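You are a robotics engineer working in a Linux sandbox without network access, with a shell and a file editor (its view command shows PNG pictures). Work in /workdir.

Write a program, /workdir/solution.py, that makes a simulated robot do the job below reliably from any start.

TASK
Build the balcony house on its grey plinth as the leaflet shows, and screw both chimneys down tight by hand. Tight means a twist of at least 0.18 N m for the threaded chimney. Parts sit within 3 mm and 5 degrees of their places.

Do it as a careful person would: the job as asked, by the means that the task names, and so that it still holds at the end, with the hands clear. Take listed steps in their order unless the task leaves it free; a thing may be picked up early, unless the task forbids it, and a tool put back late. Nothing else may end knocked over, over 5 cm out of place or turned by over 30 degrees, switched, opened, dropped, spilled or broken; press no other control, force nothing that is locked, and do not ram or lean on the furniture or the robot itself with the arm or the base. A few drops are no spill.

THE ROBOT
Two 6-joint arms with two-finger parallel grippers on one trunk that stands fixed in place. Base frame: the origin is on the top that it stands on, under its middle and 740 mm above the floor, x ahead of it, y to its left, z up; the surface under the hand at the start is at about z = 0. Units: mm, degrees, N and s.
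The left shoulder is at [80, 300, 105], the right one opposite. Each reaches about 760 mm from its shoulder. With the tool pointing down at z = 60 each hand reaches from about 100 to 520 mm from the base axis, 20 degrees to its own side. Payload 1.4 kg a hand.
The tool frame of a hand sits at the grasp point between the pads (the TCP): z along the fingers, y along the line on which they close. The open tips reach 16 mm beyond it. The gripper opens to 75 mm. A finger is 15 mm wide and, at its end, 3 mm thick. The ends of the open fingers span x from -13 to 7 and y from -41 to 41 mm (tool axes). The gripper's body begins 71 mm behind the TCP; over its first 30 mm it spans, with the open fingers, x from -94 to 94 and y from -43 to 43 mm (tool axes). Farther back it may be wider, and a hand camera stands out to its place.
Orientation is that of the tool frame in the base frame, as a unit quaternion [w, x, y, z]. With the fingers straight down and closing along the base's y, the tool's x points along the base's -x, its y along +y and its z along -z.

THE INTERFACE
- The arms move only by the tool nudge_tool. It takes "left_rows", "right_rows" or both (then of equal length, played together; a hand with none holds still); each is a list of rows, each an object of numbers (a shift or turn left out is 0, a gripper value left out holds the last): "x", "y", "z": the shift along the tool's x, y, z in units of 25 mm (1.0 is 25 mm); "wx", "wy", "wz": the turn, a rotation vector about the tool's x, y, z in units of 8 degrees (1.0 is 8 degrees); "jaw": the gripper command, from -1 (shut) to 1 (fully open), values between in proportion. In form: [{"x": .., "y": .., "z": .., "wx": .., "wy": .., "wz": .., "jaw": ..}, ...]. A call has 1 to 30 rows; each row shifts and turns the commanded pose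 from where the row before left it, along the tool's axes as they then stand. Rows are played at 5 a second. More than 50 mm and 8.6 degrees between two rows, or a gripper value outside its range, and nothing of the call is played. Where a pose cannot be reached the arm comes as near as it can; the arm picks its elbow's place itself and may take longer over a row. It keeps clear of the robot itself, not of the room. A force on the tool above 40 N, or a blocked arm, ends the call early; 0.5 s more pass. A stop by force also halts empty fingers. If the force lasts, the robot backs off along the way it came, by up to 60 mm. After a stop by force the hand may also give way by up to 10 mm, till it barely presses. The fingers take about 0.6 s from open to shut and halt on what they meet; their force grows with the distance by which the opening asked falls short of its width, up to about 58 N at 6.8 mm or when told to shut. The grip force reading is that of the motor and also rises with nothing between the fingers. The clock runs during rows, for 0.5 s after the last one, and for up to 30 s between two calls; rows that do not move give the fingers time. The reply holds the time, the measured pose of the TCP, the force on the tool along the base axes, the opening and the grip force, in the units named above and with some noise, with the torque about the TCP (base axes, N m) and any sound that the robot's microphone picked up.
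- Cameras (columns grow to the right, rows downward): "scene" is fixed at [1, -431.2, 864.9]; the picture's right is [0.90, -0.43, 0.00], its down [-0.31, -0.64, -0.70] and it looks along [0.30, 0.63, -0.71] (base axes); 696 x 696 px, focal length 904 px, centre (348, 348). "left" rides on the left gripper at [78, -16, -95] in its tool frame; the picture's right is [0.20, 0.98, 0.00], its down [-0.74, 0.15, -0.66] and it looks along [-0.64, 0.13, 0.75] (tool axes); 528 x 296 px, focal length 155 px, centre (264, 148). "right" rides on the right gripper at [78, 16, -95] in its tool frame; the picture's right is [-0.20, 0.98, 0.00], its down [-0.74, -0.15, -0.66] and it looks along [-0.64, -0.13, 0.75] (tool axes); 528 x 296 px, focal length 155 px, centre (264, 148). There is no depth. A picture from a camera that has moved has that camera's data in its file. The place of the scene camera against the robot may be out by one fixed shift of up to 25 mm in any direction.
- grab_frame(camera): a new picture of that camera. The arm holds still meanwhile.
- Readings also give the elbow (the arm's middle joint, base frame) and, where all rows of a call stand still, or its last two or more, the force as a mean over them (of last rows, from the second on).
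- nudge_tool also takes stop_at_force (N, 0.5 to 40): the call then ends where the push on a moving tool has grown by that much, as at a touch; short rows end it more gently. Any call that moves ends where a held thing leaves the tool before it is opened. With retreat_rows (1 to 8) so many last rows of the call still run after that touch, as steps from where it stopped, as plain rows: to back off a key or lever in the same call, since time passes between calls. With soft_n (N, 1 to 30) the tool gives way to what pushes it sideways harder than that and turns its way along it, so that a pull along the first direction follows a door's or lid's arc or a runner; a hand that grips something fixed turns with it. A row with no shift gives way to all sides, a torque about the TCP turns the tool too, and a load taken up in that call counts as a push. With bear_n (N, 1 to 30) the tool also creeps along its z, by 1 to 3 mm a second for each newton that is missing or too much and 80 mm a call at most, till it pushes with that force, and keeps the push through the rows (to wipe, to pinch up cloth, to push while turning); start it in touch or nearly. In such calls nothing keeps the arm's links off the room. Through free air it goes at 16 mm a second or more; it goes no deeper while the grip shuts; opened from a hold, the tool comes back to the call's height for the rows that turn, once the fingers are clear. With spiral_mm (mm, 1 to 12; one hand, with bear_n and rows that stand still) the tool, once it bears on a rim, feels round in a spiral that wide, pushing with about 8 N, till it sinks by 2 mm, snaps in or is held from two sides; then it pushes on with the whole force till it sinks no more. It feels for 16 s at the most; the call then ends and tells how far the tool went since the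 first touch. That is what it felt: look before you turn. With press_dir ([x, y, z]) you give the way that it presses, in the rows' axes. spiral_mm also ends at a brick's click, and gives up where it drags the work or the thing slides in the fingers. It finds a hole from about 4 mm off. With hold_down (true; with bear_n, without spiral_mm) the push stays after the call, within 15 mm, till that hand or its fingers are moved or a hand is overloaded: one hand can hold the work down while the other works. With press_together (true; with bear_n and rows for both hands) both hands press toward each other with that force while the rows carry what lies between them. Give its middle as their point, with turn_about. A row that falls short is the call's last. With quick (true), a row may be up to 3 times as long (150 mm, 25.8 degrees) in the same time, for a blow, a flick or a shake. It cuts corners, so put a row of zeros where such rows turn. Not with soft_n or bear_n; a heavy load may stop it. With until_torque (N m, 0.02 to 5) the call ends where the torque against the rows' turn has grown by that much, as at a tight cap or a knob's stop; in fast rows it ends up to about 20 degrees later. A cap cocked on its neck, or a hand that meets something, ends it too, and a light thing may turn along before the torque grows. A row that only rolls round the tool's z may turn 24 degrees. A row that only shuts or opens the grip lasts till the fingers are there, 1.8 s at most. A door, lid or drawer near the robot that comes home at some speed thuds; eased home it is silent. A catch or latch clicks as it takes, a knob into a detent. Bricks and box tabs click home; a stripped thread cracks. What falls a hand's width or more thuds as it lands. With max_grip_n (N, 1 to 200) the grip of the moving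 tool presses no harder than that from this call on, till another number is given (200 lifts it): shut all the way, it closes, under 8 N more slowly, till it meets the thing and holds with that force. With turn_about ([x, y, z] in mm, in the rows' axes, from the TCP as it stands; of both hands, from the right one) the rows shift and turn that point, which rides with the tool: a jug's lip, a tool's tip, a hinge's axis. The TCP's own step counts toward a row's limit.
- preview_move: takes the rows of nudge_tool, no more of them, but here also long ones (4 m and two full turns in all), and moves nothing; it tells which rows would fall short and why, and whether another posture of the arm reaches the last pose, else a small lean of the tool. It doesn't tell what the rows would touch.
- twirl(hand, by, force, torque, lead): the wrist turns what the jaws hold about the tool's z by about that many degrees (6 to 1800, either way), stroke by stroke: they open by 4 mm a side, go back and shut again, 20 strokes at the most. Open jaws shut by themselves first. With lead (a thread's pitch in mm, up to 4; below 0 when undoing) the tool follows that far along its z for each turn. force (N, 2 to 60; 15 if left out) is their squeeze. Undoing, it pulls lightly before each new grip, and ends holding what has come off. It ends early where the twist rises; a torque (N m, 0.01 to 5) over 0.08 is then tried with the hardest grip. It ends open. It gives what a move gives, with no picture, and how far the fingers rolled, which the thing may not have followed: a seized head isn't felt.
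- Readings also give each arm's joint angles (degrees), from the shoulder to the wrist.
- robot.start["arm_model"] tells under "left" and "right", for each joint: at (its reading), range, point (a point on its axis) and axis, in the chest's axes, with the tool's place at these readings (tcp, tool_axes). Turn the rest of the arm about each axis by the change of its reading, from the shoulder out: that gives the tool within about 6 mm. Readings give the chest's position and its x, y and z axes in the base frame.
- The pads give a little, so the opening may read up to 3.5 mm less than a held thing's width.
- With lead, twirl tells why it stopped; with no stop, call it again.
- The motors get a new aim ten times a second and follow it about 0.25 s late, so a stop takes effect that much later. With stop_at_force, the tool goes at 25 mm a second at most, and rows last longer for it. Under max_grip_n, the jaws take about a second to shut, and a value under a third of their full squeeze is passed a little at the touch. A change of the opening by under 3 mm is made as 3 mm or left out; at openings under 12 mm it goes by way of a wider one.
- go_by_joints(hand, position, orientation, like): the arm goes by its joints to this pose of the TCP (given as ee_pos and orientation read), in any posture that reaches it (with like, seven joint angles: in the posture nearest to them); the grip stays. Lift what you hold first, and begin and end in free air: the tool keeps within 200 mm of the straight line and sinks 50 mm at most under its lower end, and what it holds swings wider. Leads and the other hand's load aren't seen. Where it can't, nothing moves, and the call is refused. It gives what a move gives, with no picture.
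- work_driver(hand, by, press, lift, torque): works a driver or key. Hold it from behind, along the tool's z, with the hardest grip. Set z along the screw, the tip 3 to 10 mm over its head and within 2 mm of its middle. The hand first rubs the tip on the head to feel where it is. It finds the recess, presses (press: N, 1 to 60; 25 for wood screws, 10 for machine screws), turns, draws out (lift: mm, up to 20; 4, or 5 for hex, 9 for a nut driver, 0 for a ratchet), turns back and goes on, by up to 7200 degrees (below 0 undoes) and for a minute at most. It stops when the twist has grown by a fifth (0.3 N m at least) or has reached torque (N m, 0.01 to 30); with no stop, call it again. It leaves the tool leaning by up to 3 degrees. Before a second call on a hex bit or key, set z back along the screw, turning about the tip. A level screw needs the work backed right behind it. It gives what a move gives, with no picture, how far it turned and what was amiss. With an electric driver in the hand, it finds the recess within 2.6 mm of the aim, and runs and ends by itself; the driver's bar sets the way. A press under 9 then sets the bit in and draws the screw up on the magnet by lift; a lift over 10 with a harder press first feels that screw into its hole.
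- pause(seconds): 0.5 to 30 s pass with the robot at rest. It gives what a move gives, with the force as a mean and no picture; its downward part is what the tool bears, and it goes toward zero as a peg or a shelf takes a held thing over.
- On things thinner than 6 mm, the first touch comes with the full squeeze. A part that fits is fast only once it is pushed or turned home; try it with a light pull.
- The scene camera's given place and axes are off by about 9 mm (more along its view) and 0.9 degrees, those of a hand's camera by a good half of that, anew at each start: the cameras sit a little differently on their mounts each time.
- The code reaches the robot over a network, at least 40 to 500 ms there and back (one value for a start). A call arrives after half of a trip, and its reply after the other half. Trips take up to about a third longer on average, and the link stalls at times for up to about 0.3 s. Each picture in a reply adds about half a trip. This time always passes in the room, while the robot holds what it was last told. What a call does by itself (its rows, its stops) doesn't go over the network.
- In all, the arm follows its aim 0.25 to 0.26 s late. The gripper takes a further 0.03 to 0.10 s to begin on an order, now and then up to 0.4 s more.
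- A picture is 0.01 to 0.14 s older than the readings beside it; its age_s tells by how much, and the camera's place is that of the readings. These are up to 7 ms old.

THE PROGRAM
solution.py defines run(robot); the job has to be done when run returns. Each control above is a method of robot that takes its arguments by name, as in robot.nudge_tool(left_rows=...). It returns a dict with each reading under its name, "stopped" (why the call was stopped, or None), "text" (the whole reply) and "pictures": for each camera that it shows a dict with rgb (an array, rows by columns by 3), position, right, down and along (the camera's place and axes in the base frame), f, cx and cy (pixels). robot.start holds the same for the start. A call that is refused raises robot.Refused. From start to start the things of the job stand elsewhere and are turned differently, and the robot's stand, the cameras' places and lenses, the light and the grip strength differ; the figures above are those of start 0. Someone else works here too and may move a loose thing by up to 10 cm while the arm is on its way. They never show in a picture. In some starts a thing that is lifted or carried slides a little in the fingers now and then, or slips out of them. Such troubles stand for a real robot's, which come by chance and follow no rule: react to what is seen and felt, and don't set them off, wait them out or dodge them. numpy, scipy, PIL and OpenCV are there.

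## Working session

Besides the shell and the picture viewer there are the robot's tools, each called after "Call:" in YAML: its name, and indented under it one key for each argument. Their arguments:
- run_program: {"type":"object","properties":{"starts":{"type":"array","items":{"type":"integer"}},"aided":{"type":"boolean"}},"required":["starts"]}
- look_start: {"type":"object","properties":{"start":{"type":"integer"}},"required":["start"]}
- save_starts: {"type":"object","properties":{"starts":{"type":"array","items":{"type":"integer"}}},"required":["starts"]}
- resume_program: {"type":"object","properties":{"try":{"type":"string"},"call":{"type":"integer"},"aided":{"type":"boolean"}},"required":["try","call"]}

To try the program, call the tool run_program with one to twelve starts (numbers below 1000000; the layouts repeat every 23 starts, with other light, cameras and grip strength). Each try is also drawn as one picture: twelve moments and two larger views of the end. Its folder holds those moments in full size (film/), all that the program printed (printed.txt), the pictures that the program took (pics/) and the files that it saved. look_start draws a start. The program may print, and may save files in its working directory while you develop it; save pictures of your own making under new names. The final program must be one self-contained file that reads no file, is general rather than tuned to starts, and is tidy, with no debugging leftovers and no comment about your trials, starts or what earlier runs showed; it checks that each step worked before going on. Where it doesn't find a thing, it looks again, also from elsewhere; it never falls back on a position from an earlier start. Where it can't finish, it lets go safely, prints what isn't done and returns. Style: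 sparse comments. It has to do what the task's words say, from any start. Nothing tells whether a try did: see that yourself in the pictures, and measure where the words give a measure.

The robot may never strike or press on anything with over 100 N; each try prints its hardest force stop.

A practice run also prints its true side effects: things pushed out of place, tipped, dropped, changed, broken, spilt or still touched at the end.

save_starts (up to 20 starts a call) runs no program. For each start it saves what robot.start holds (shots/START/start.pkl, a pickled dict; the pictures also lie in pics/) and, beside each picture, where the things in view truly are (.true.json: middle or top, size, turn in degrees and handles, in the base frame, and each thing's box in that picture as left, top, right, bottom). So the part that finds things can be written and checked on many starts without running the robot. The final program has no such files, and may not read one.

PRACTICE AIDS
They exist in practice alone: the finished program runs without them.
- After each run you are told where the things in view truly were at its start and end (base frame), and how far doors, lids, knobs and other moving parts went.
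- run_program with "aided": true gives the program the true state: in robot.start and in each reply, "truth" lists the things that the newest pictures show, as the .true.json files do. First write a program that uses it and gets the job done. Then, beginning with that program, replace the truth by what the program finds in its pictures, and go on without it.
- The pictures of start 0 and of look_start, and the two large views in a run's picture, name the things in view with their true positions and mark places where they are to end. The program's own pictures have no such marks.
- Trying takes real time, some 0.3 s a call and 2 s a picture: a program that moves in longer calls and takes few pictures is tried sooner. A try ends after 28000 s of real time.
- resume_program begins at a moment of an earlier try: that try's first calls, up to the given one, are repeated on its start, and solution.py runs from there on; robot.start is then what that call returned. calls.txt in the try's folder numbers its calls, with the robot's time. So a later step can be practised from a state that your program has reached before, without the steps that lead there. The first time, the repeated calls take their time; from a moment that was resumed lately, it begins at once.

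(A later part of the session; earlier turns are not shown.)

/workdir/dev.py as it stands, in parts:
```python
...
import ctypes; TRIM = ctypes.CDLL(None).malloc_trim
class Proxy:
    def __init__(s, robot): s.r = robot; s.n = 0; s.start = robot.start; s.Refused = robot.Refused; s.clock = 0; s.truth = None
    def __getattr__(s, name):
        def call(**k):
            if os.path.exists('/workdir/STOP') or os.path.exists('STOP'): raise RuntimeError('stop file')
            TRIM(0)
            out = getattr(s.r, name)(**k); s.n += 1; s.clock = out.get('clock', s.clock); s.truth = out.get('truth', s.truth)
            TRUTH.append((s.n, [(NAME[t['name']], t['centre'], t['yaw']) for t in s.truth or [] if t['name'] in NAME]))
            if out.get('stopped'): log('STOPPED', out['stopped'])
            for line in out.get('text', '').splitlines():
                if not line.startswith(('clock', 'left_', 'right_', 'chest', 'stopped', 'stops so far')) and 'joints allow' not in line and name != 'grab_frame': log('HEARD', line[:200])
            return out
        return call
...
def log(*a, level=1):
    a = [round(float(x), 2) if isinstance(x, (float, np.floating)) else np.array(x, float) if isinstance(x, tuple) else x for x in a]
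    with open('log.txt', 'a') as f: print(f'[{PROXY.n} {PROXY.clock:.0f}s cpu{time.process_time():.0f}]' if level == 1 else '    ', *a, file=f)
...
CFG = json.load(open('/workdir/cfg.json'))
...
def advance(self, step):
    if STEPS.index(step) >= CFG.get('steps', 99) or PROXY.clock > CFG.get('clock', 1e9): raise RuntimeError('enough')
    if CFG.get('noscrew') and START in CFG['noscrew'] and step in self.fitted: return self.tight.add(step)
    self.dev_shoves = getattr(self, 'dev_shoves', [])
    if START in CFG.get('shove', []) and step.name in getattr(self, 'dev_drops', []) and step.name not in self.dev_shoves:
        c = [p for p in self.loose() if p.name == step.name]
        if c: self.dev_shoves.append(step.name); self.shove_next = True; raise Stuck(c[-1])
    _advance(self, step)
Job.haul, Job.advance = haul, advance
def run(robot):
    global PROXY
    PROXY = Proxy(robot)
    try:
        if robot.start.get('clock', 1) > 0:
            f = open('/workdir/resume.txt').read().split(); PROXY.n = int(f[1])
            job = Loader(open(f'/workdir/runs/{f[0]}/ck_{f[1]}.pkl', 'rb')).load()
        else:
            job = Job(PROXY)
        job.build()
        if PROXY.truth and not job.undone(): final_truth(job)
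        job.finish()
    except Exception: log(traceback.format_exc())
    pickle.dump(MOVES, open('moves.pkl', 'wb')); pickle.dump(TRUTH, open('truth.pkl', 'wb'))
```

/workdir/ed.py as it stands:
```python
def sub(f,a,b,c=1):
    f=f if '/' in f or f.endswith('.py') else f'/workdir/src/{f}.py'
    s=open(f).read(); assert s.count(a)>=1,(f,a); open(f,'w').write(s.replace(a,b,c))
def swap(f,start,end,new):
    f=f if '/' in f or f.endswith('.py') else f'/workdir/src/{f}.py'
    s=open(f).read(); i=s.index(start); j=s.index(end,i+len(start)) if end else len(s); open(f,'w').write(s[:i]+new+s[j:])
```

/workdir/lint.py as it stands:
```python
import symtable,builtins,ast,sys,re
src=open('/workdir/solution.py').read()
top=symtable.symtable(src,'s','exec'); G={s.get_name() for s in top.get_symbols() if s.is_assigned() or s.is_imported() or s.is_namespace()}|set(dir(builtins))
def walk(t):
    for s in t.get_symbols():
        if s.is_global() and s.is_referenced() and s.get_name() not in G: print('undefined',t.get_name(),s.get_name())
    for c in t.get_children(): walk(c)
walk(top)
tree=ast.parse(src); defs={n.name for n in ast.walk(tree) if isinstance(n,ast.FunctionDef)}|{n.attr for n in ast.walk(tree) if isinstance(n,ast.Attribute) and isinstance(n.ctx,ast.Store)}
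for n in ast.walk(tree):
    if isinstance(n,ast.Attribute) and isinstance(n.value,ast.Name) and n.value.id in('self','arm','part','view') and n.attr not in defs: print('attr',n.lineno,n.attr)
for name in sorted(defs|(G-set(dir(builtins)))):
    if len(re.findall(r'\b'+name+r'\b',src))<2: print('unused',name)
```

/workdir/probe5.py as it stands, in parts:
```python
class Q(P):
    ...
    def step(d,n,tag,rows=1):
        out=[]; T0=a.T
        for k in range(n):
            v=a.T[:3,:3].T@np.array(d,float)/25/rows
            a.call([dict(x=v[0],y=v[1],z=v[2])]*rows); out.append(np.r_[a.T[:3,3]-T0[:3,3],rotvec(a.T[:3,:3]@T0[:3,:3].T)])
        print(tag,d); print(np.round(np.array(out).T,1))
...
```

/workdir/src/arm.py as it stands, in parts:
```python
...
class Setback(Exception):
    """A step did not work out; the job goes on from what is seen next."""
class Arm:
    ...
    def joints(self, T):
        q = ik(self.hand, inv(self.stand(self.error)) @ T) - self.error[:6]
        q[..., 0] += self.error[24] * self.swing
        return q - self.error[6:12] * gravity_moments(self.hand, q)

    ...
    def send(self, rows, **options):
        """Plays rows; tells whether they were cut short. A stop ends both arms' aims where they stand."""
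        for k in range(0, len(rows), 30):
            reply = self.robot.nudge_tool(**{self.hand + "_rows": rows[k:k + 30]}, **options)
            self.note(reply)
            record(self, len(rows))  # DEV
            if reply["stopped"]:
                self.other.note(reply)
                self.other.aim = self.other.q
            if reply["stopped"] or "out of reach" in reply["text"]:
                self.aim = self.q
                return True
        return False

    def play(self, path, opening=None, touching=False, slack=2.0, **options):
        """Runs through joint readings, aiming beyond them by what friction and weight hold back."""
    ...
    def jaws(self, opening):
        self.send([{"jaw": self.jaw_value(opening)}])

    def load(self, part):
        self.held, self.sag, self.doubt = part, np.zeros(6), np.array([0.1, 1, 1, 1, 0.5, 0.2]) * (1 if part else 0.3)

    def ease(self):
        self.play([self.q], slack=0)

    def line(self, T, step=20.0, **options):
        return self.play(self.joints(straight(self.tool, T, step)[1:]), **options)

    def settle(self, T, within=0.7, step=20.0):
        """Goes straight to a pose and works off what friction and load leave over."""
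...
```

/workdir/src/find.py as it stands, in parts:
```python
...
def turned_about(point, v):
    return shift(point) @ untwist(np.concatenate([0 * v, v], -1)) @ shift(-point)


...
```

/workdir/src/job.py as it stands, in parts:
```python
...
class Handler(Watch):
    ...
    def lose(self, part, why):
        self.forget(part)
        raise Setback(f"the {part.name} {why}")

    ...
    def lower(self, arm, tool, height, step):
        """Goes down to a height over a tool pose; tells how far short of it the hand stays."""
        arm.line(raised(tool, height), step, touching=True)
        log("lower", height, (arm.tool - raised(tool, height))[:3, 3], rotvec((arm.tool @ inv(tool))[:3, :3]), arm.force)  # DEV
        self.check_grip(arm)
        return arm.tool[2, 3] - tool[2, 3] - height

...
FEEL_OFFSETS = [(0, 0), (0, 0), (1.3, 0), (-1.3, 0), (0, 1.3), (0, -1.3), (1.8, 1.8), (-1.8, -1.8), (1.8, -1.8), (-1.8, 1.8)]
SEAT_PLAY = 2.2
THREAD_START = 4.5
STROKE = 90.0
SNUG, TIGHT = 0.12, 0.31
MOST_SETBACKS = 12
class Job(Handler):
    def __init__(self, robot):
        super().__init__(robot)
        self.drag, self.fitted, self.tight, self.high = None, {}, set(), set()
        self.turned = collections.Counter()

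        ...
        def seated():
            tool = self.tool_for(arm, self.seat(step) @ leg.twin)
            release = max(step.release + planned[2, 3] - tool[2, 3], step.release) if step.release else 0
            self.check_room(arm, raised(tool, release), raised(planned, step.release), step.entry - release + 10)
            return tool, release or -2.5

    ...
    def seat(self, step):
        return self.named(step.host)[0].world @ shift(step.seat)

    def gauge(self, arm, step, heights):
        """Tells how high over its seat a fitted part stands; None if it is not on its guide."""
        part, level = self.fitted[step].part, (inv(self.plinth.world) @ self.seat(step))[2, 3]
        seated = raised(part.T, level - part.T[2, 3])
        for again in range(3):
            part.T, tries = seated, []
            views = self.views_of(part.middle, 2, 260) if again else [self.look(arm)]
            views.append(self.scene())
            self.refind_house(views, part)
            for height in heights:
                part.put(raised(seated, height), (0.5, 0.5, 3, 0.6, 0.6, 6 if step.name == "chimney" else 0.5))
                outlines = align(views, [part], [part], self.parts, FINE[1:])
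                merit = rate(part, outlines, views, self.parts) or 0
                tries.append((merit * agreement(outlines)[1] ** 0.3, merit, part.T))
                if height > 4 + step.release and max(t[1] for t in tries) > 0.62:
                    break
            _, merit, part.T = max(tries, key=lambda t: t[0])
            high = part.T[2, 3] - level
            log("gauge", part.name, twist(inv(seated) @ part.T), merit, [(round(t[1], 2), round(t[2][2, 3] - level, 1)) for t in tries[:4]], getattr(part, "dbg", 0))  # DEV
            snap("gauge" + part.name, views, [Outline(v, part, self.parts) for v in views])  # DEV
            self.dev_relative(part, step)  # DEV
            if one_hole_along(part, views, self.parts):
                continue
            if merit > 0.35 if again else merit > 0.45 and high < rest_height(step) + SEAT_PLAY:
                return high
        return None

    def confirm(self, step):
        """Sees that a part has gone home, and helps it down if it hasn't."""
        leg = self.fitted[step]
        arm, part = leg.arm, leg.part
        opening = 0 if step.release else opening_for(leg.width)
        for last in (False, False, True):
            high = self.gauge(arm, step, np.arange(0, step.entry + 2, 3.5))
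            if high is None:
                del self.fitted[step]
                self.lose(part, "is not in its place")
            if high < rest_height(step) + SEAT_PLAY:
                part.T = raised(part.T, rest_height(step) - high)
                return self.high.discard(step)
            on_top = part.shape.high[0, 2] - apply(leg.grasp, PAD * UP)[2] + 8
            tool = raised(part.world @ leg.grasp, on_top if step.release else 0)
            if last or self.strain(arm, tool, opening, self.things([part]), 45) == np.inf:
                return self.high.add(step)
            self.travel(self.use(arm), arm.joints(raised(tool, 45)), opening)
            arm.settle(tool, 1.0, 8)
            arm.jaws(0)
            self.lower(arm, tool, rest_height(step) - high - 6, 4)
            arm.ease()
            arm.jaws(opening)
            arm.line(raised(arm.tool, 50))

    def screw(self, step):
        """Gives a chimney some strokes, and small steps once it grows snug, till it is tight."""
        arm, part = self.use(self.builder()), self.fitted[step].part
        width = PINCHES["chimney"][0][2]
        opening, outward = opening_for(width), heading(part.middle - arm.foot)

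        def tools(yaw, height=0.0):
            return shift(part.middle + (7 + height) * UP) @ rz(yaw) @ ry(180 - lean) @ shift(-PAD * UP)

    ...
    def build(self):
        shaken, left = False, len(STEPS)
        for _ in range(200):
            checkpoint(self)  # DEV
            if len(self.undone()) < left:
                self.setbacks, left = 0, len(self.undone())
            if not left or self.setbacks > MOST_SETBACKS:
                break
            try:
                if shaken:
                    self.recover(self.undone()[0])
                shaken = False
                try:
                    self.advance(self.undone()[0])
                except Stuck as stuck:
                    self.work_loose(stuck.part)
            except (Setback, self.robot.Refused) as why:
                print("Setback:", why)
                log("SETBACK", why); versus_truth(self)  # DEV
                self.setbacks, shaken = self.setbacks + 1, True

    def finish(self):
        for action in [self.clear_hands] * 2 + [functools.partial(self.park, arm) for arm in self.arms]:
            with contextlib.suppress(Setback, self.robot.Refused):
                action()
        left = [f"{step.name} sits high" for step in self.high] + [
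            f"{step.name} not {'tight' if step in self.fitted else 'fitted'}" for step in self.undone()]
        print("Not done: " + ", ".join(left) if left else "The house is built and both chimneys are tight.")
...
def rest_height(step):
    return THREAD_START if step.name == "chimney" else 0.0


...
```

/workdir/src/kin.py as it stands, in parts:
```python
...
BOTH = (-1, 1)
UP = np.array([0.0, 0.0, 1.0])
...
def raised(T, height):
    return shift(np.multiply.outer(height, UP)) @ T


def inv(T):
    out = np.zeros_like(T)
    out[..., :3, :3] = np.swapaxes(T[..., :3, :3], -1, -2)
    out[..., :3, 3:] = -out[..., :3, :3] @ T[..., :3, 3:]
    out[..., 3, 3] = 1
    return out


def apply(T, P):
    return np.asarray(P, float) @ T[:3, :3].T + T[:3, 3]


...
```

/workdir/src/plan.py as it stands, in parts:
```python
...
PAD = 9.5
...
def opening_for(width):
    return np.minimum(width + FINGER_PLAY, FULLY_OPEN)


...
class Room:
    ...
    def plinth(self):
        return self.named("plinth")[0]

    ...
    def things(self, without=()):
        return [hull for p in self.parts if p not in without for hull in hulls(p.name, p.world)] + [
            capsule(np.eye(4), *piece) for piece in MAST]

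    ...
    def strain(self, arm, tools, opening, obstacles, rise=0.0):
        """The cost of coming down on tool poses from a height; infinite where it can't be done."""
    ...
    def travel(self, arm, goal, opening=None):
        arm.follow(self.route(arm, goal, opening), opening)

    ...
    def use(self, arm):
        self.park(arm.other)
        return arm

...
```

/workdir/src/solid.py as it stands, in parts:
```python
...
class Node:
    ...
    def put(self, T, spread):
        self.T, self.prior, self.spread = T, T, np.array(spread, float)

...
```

```bash
cd /workdir && python - <<'EOF'
import cv2,numpy as np,glob
ims=[]
for d in ('020_start51','020_start42'):
    f=sorted(glob.glob(f'runs/{d}/pics/*_scene.png'),key=lambda s:int(s.split('/')[-1].split('_')[0]))[-1]
    ims.append(cv2.imread(f))
cv2.imwrite('v/two.jpg',np.hstack(ims))
import pickle
T=pickle.load(open('runs/020_start51/truth.pkl','rb'))
last=None
for n,ts in T:
    b=sorted([tuple(t[1]) for t in ts if t[0]=='baluster'])
    p=[t for t in ts if t[0]=='plinth']
    if len(b)==4 and b!=last: print(n,b,p); last=b
EOF
grep -E "INJECT|SETBACK|LEG|SHOVE|HEARD|located" runs/020_start42/log.txt | cut -c1-170 | awk '/INJECT roof/{f=1} f' | head -24
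```

```text
1 [(251.0, 52.0, 20.0), (268.0, 171.0, 20.0), (478.0, 345.0, 20.0), (485.0, 85.0, 20.0)] [('plinth', [399.0, 206.0, 106.0], -90.0)]
221 [(251.0, 52.0, 20.0), (268.0, 171.0, 20.0), (436.0, 315.0, 7.0), (485.0, 85.0, 20.0)] [('plinth', [403.0, 203.0, 106.0], -54.0)]
222 [(251.0, 52.0, 20.0), (268.0, 171.0, 20.0), (485.0, 85.0, 20.0), (503.0, 190.0, 7.0)] [('plinth', [403.0, 203.0, 106.0], -54.0)]
393 [(251.0, 52.0, 20.0), (268.0, 172.0, 20.0), (485.0, 85.0, 20.0), (503.0, 190.0, 7.0)] [('plinth', [403.0, 203.0, 106.0], -54.0)]
394 [(251.0, 52.0, 20.0), (267.0, 172.0, 49.0), (485.0, 85.0, 20.0), (503.0, 190.0, 7.0)] [('plinth', [403.0, 203.0, 106.0], -54.0)]
396 [(251.0, 52.0, 20.0), (345.0, 228.0, 152.0), (485.0, 85.0, 20.0), (503.0, 190.0, 7.0)] [('plinth', [403.0, 203.0, 106.0], -54.0)]
399 [(251.0, 52.0, 20.0), (345.0, 229.0, 135.0), (485.0, 85.0, 20.0), (503.0, 190.0, 7.0)] [('plinth', [403.0, 203.0, 106.0], -54.0)]
402 [(251.0, 52.0, 20.0), (344.0, 229.0, 132.0), (485.0, 85.0, 20.0), (503.0, 190.0, 7.0)] [('plinth', [403.0, 203.0, 106.0], -54.0)]
403 [(251.0, 52.0, 20.0), (344.0, 228.0, 132.0), (485.0, 85.0, 20.0), (503.0, 190.0, 7.0)] [('plinth', [403.0, 203.0, 106.0], -54.0)]
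405 [(251.0, 52.0, 20.0), (345.0, 229.0, 132.0), (485.0, 85.0, 20.0), (503.0, 190.0, 7.0)] [('plinth', [403.0, 203.0, 106.0], -54.0)]
406 [(251.0, 52.0, 20.0), (345.0, 229.0, 118.0), (485.0, 85.0, 20.0), (503.0, 190.0, 7.0)] [('plinth', [403.0, 203.0, 106.0], -54.0)]
[709 1086s cpu88] INJECT roof 12 14 [ 420.12 -202.35  264.55]
[725 1122s cpu107] SETBACK the roof is not in its place
[745 1182s cpu126] located roof 0.51 [ 423.59 -206.73  131.06] [-0.    0.03 -1.  ] None [  0.51   0.93 535.21]
[747 1182s cpu130] SETBACK the roof lay where it could not be gripped
[769 1244s cpu149] located roof 0.77 [ 403.05 -191.93  150.39] [0.   0.95 0.31] None [  0.77   0.96 661.55]
[771 1244s cpu150] LEG roof right final pinch [ 0.  0. 32.] lean 37.5 [ 1.   25.97  6.    1.  ]
[780 1263s cpu150] SETBACK the roof is not in the fingers as it should be
[805 1325s cpu169] located roof 0.45 [ 422.21 -205.31  169.55] [-0.   -0.14  0.99] None [   0.45    0.89 1001.45]
[814 1350s cpu177] located roof 0.36 [ 392.2  -207.74  150.97] [-0.03 -0.98  0.22] None [   0.37    0.82 1092.69]
[837 1405s cpu196] located roof 0.37 [ 424.79 -206.27  165.86] [ 0.01 -0.05  1.  ] None [   0.37    0.94 1113.9 ]
[845 1430s cpu202] located roof 0.28 [ 438.05 -177.23   97.52] [-0.96 -0.26 -0.06] None [  0.28   0.92 424.2 ]
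[866 1477s cpu209] located roof 0.36 [ 390.38 -222.19  102.11] [-1.   -0.03  0.07] None [  0.37   0.82 372.09]
[874 1495s cpu215] located roof 0.4 [ 425.38 -176.28  102.48] [-1.    0.03  0.06] None [  0.4    0.88 345.87]
[897 1548s cpu221] located roof 0.31 [ 414.9  -216.59  168.89] [ 0.01 -0.14  0.99] None [  0.33   0.8  734.6 ]
[907 1578s cpu228] located roof 0.29 [ 475.41 -212.3   136.18] [-0.29 -0.02  0.96] None [  0.32   0.77 492.29]
[931 1636s cpu235] located roof 0.29 [ 401.12 -238.41  166.29] [-0.02 -0.06  1.  ] None [  0.31   0.79 741.72]
[964 1710s cpu246] located roof 0.18 [ -82.2  -874.65   83.15] [ 0.13  0.94 -0.31] None [  0.37   0.34 257.47]
[988 1763s cpu253] located roof 0.2 [517.95 703.92 -10.18] [-0.41 -0.84 -0.36] None [  0.25   0.65 229.66]
[1029 1857s cpu278] SETBACK the roof is not to be found
[1058 1926s cpu293] located roof 0.81 [ 404.93 -191.99  149.81] [-0.   -0.96  0.28] None [  0.81   0.95 899.93]
[1058 1926s cpu294] LEG roof left [281.82  63.53] pinch [ 0.  0. 32.] lean 0.0 [ 2.   38.55  6.    1.  ]
[1074 1954s cpu294] SETBACK the roof is not in the fingers as it should be
[1099 2023s cpu311] located roof 0.8 [ 403.82 -191.84  150.2 ] [0.   0.95 0.31] None [  0.8    0.9  794.62]
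[1101 2023s cpu313] LEG roof right final pinch [ 0.  0. 32.] lean 37.5 [ 1.   29.39  6.    1.  ]
```

View /workdir/v/two.jpg

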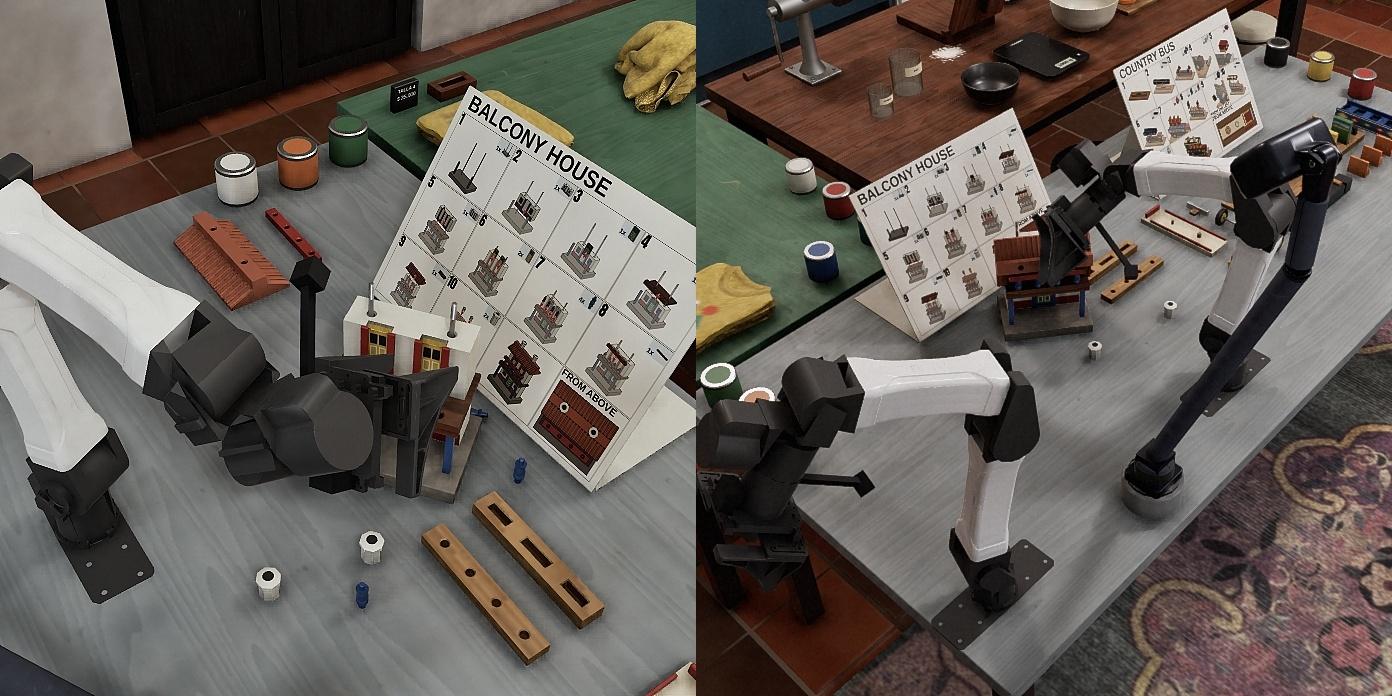

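```bash
cd /workdir && cp -r src old/src_020 && cat ed.py build.py && sed -n 1,40p src/kin.py && python - <<'EOF'
from ed import *
sub('arm','''                self.aim = self.q
                return True
        return False''','''                self.aim = self.q
                if self.held and "left the tool" in reply["text"]:
                    raise Setback(f"the {self.held.name} slipped out of the fingers")
                return True
        return False''')
sub('job','''            for height in heights:
                part.put(raised(seated, height), (0.5, 0.5, 3, 0.6, 0.6, 6 if step.name == "chimney" else 0.5))
''','''            for height, lean in [(0, k * RAIL_LEAN) for k in BOTH if step.name == "handrail"] + [(h, 0) for h in heights]:
                guess = turned_about(seated[:3, 3] - 34 * UP, np.array([lean, 0, 0])) @ raised(seated, height)
                part.put(guess, (0.5, 0.5, 3, 0.6, 0.6, 6 if step.name == "chimney" else 0.5))
''')
swap('job','    def confirm(self, step):','    def screw(self, step):','''    def confirm(self, step):
        """Sees that a part has gone home; helps it down if it hasn't, and rights a handrail that leans."""
        leg = self.fitted[step]
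        arm, part = leg.arm, leg.part
        for last in (False, False, False, True):
            high = self.gauge(arm, step, np.arange(0, step.entry + 2, 3.5))
            if high is None:
                del self.fitted[step]
                self.lose(part, "is not in its place")
            high -= rest_height(step)
            aside = abs((inv(self.seat(step)) @ part.world)[1, 3]) * (step.name == "handrail")
            if high < SEAT_PLAY and aside < RAIL_PLAY:
                part.T = raised(part.T, -high)
                return self.amiss.discard(step)
            if aside >= RAIL_PLAY:
                part.T = raised(inv(self.plinth.world) @ self.seat(step) @ leg.twin, max(high, 0))
            on_top = part.shape.high[0, 2] - apply(leg.grasp, PAD * UP)[2] + 8
            tool = raised(part.world @ leg.grasp, on_top if step.release else 0)
            opening = 0 if step.release else opening_for(leg.width + 1.5 * aside)
            if last or self.strain(arm, tool, opening, self.things([part]), 45) == np.inf:
                return self.amiss.add(step)
            self.travel(self.use(arm), arm.joints(raised(tool, 45)), opening)
            arm.settle(tool, 0.8, 8)
            arm.jaws(0)
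            if high >= SEAT_PLAY:
                self.lower(arm, tool, -high - 6, 4)
                arm.ease()
            arm.jaws(opening)
            arm.line(raised(arm.tool, 50))

''')
sub('job','SEAT_PLAY = 2.2\n','SEAT_PLAY = 2.2\n# The balusters can lean so far in their holes, and take the handrail along.\nRAIL_LEAN, RAIL_PLAY = 6.0, 1.9\n')
sub('job','self.tight, self.high = None','self.tight, self.amiss = None')
sub('job','''[f"{step.name} sits high" for step in self.high]''','''[f"{step.name} not quite home" for step in self.amiss]''')
EOF
grep -n "left the tool" runs/020_start57/calls.txt runs/020_start57/log.txt | head -4; grep -n "def turned_about" -A8 src/kin.py
```

```text
def sub(f,a,b,c=1):
    f=f if '/' in f or f.endswith('.py') else f'/workdir/src/{f}.py'
    s=open(f).read(); assert s.count(a)>=1,(f,a); open(f,'w').write(s.replace(a,b,c))
def swap(f,start,end,new):
    f=f if '/' in f or f.endswith('.py') else f'/workdir/src/{f}.py'
    s=open(f).read(); i=s.index(start); j=s.index(end,i+len(start)) if end else len(s); open(f,'w').write(s[:i]+new+s[j:])
import sys,re
def build(mods,extra='',dev=True):
    out=[]
    for m in mods:
        s=open(f'/workdir/src/{m}.py').read()
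        s=re.sub(r'^from \w+ import \*\n+','',s,flags=re.M)
        if not dev: s=''.join(l for l in s.splitlines(True) if not l.rstrip().endswith('# DEV'))
        out.append(s.rstrip()+'\n')
    head="import os\nos.environ['OPENBLAS_NUM_THREADS']='1'\n" if dev else ''
    open('/workdir/solution.py','w').write(head+'\n\n'.join(out)+extra)
ALL='kin solid parts see find arm plan watch job'.split()
if __name__=='__main__':
    a=sys.argv[1:]
    if a and a[0]=='final': build(ALL,dev=False)
    else: build(ALL[:ALL.index(a[0])+1],''.join('\n\n'+open(f).read() for f in a[1:]))
import collections
import contextlib
import functools
import itertools
import math

import cv2
import numpy as np
from scipy.sparse import coo_matrix
from scipy.sparse.csgraph import dijkstra
from scipy.spatial import cKDTree
from scipy.spatial.transform import Rotation

# ---------------------------------------------------------------- poses and arm kinematics

SIDE = {"left": 1.0, "right": -1.0}
BOTH = (-1, 1)
UP = np.array([0.0, 0.0, 1.0])
LOW = np.array([-148.0, -88.0, 2.0, -88.0, 2.0, -118.0])
HIGH = np.array([173.0, 118.0, 175.0, 88.0, 178.0, 118.0])
UPPER, FORE, FORE_BEND, WRIST = 264.0, 252.24, 13.76, 74.05
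HAND = np.array([44.0, 0.0, 166.3])
RANDOM = np.random.default_rng(1)


def norm(v):
    return np.sqrt(np.square(v).sum(-1))


def unit(v):
    return np.asarray(v, float) / (norm(v)[..., None] + 1e-12)


def wrap(a, period=360.0):
    return (a + period / 2) % period - period / 2


def heading(v):
    return np.degrees(np.arctan2(v[..., 1], v[..., 0]))

runs/020_start57/log.txt:219:[235 407s cpu27] STOPPED stopped in row 12 (left hand): the held thing left the tool; the commanded pose is now the measured one
runs/020_start57/log.txt:241:[271 493s cpu38] STOPPED stopped in row 23 (left hand): the held thing left the tool; the commanded pose is now the measured one
runs/020_start57/log.txt:464:[574 921s cpu64] STOPPED stopped in row 6 (left hand): the held thing left the tool; the commanded pose is now the measured one
```

```bash
cd /workdir && grep -n "def turned_about" -A8 src/*.py; python - <<'EOF'
from ed import *
sub('arm','"left the tool" in reply["text"]','"left the tool" in str(reply["stopped"])')
sub('job','''            except (Setback, self.robot.Refused) as why:
                print("Setback:", why)
''','''            except Exception as why:
                print("Setback:", why)
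                log(traceback.format_exc()) if not isinstance(why, Setback) else 0  # DEV
''')
sub('job','with contextlib.suppress(Setback, self.robot.Refused):\n                action()','with contextlib.suppress(Exception):\n                action()')
sub('job','''def run(robot):
    job = Job(robot)''','''def run(robot):
    cv2.setNumThreads(1)
    job = Job(robot)''')
sub('dev.py',"raise RuntimeError('stop file')","raise Enough('stop file')")
sub('dev.py',"raise RuntimeError('enough')","raise Enough('enough')")
sub('dev.py',"class Proxy:","class Enough(BaseException): pass\nclass Proxy:")
sub('dev.py',"    except Exception: log(traceback","    except (Exception, Enough): log(traceback")
sub('dev.py',"""'rb')).load()
        else:""","""'rb')).load()
            job.amiss = set()
            if CFG.get('confirm'): job.confirm(list(job.fitted)[-1])
        else:""")
EOF
echo '{"clock":3000,"steps":11,"confirm":true}' > cfg.json; echo "020_start59 527" > resume.txt; ls runs/020_start59/ck_527.pkl; python build.py job dev.py; python lint.py
```

```text
src/find.py:44:def turned_about(point, v):
src/find.py-45-    return shift(point) @ untwist(np.concatenate([0 * v, v], -1)) @ shift(-point)
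src/find.py-46-
src/find.py-47-
src/find.py-48-class Part(Node):
src/find.py-49-    """A thing of the kit. Its base is the height that it rests at, or None if it is propped up."""
src/find.py-50-
src/find.py-51-    def __init__(self, name, T, base=0.0):
src/find.py-52-        super().__init__(T, shape=SHAPES[name])
runs/020_start59/ck_527.pkl
unused __getattr__
unused io
unused persistent_id
unused persistent_load
```

Call:
resume_program:
  try: "020_start59"
  call: 527
  aided: true

```text
start 59: the program ran to its end; ended at 639 s after 9 calls; force stops 0; side effects: none; picture: runs/021_start59/film.png
truly, at the start (base frame, mm): house plinth middle [412.0, -198.0, 106.0], turned 57.0 degrees; ground storey middle [142.0, 91.0, 35.0], turned -96.0 degrees; balcony floor middle [283.0, 15.0, 9.0], turned 30.0 degrees; upper storey middle [542.0, 107.0, 36.0], turned -20.0 degrees; tiled roof middle [326.0, 234.0, 18.0], turned -86.0 degrees; house door middle [430.0, -405.0, 38.0], turned -90.0 degrees; balcony shutter middle [430.0, -347.0, 38.0], turned -90.0 degrees; balcony shutter middle [430.0, -463.0, 38.0], turned -90.0 degrees; baluster middle [418.0, -499.0, 20.0], turned 15.0 degrees; baluster middle [282.0, -262.0, 20.0], turned -77.0 degrees; baluster middle [235.0, -399.0, 20.0], turned 28.0 degrees; baluster middle [260.0, -332.0, 20.0], turned 66.0 degrees; handrail middle [426.0, 4.0, 6.0], turned -80.0 degrees; threaded chimney middle [160.0, -216.0, 15.0], turned 9.0 degrees; threaded chimney middle [238.0, -287.0, 15.0], turned 13.0 degrees; lacquer tin middle [490.0, 345.0, 31.0], turned -90.0 degrees
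truly, at the end (base frame, mm): house plinth middle [392.0, -196.0, 106.0], turned -16.0 degrees; ground storey middle [400.0, -168.0, 55.0], turned -16.0 degrees; balcony floor middle [393.0, -191.0, 99.0], turned -16.0 degrees; upper storey middle [399.0, -169.0, 133.0], turned -16.0 degrees; tiled roof middle [326.0, 234.0, 18.0], turned -86.0 degrees; balcony shutter middle [367.0, -174.0, 134.0], turned -16.0 degrees; balcony shutter middle [425.0, -191.0, 134.0], turned -16.0 degrees; baluster middle [435.0, -242.0, 118.0], turned 123.0 degrees; baluster middle [331.0, -211.0, 118.0], turned -95.0 degrees; baluster middle [401.0, -232.0, 118.0], turned 63.0 degrees; baluster middle [365.0, -222.0, 118.0], turned -7.0 degrees; handrail middle [383.0, -228.0, 136.0], turned 164.0 degrees; threaded chimney middle [160.0, -216.0, 15.0], turned 9.0 degrees; threaded chimney middle [238.0, -287.0, 15.0], turned 13.0 degrees; leaflet middle [634.0, -187.0, 133.0], turned -91.0 degrees; bus roof middle [380.0, -605.0, 13.0], turned 0.0 degrees
```

```bash
cd /workdir && cut -c1-250 runs/021_start59/log.txt | head -30; python - <<'EOF'
import pickle
T=pickle.load(open('runs/020_start59/truth.pkl','rb'))
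last=None
for n,ts in T:
    b=[t for t in ts if t[0]=='handrail']
    if b and b!=last and n>520: print(n,b); last=b
T=pickle.load(open('runs/021_start59/truth.pkl','rb'))
for n,ts in T: print(n,[t for t in ts if t[0]=='handrail'])
EOF
```

```text
[529 0s cpu2] house [ 0.02 -0.06  0.02 -0.01  0.   -0.02] [0.73 0.73 0.73] [array([  0.61, 327.02]), array([  0.81, 474.8 ])]
[529 0s cpu2] gauge handrail [ 0.28 -0.49  0.22  0.3  -0.18  0.18] 0.76 [(0.23, 0.5), (0.54, -1.5), (0.76, 0.2), (0.75, 0.3)] [  0.66   0.96 197.18]
[529 0s cpu2]    TRUE rel [-1.04 -2.64  1.33] -180.0 tilt 5 est [-0.11 -3.27  0.21]  plinth [392.0, -196.0, 106.0] -16.0
[529 0s cpu2] one hole [-2.45, -2.14]
[536 639s cpu3] house [-0.38  0.41 -0.1  -0.   -0.    0.08] [0.74 0.74 0.74] [array([  0.59, 301.4 ]), array([  0.83, 471.77])]
[536 639s cpu3] gauge handrail [-0.15  0.23  0.15 -0.53 -0.1   0.03] 0.81 [(0.28, 0.1), (0.15, 1.8), (0.81, 0.2), (0.81, 0.2)] [  0.37   0.73 223.1 ]
[536 639s cpu3]    TRUE rel [-0.91  0.52  1.33] -180.0 tilt 0 est [-0.16  0.28  0.15]  plinth [392.0, -196.0, 106.0] -16.0
[536 639s cpu3] one hole [-2.45, -2.02]
[536 639s cpu3] Traceback (most recent call last):
  File "solution.py", line 2637, in run
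    job.build()
    ~~~~~~~~~^^
  File "solution.py", line 2500, in build
    self.advance(self.undone()[0])
    ~~~~~~~~~~~~^^^^^^^^^^^^^^^^^^
  File "solution.py", line 2618, in advance
    if STEPS.index(step) >= CFG.get('steps', 99) or PROXY.clock > CFG.get('clock', 1e9): raise Enough('enough')
                                                                                         ^^^^^^^^^^^^^^^^^^^^^^
<run_path>.Enough: enough

521 [('handrail', [383.0, -228.0, 147.0], 164.0)]
522 [('handrail', [383.0, -228.0, 136.0], 164.0)]
524 [('handrail', [382.0, -231.0, 136.0], 164.0)]
551 [('handrail', [382.0, -232.0, 136.0], 164.0)]
634 [('handrail', [381.0, -231.0, 136.0], 164.0)]
635 [('handrail', [381.0, -232.0, 136.0], 164.0)]
636 [('handrail', [381.0, -231.0, 136.0], 164.0)]
663 [('handrail', [381.0, -231.0, 135.0], 164.0)]
664 [('handrail', [381.0, -231.0, 136.0], 164.0)]
667 [('handrail', [381.0, -231.0, 135.0], 164.0)]
668 [('handrail', [381.0, -231.0, 136.0], 164.0)]
670 [('handrail', [380.0, -231.0, 136.0], 165.0)]
671 [('handrail', [380.0, -231.0, 135.0], 165.0)]
672 [('handrail', [380.0, -231.0, 136.0], 165.0)]
674 [('handrail', [380.0, -231.0, 135.0], 165.0)]
676 [('handrail', [380.0, -231.0, 136.0], 165.0)]
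679 [('handrail', [380.0, -231.0, 135.0], 165.0)]
682 [('handrail', [380.0, -231.0, 135.0], 164.0)]
683 [('handrail', [380.0, -230.0, 135.0], 164.0)]
528 [('handrail', [382.0, -231.0, 136.0], 164.0)]
529 [('handrail', [382.0, -231.0, 136.0], 164.0)]
530 [('handrail', [382.0, -231.0, 136.0], 164.0)]
531 [('handrail', [382.0, -231.0, 136.0], 164.0)]
532 [('handrail', [383.0, -228.0, 136.0], 164.0)]
533 [('handrail', [383.0, -228.0, 136.0], 164.0)]
534 [('handrail', [383.0, -228.0, 136.0], 164.0)]
535 [('handrail', [383.0, -228.0, 136.0], 164.0)]
536 [('handrail', [383.0, -228.0, 136.0], 164.0)]
```

```bash
cd /workdir; python build.py final && python lint.py; python -c "import ast;ast.parse(open('/workdir/solution.py').read())"; grep -n "DEV\|log(\|dbg\|open(" solution.py; wc -l solution.py
```

```text
406:    return np.log(rgb + np.float32(8)) @ OPPONENT.T
630:        odds = np.log(view.paints(lookup(view.rgb, uv))[paints, np.arange(len(uv))] + 0.05)
2478 solution.py
```

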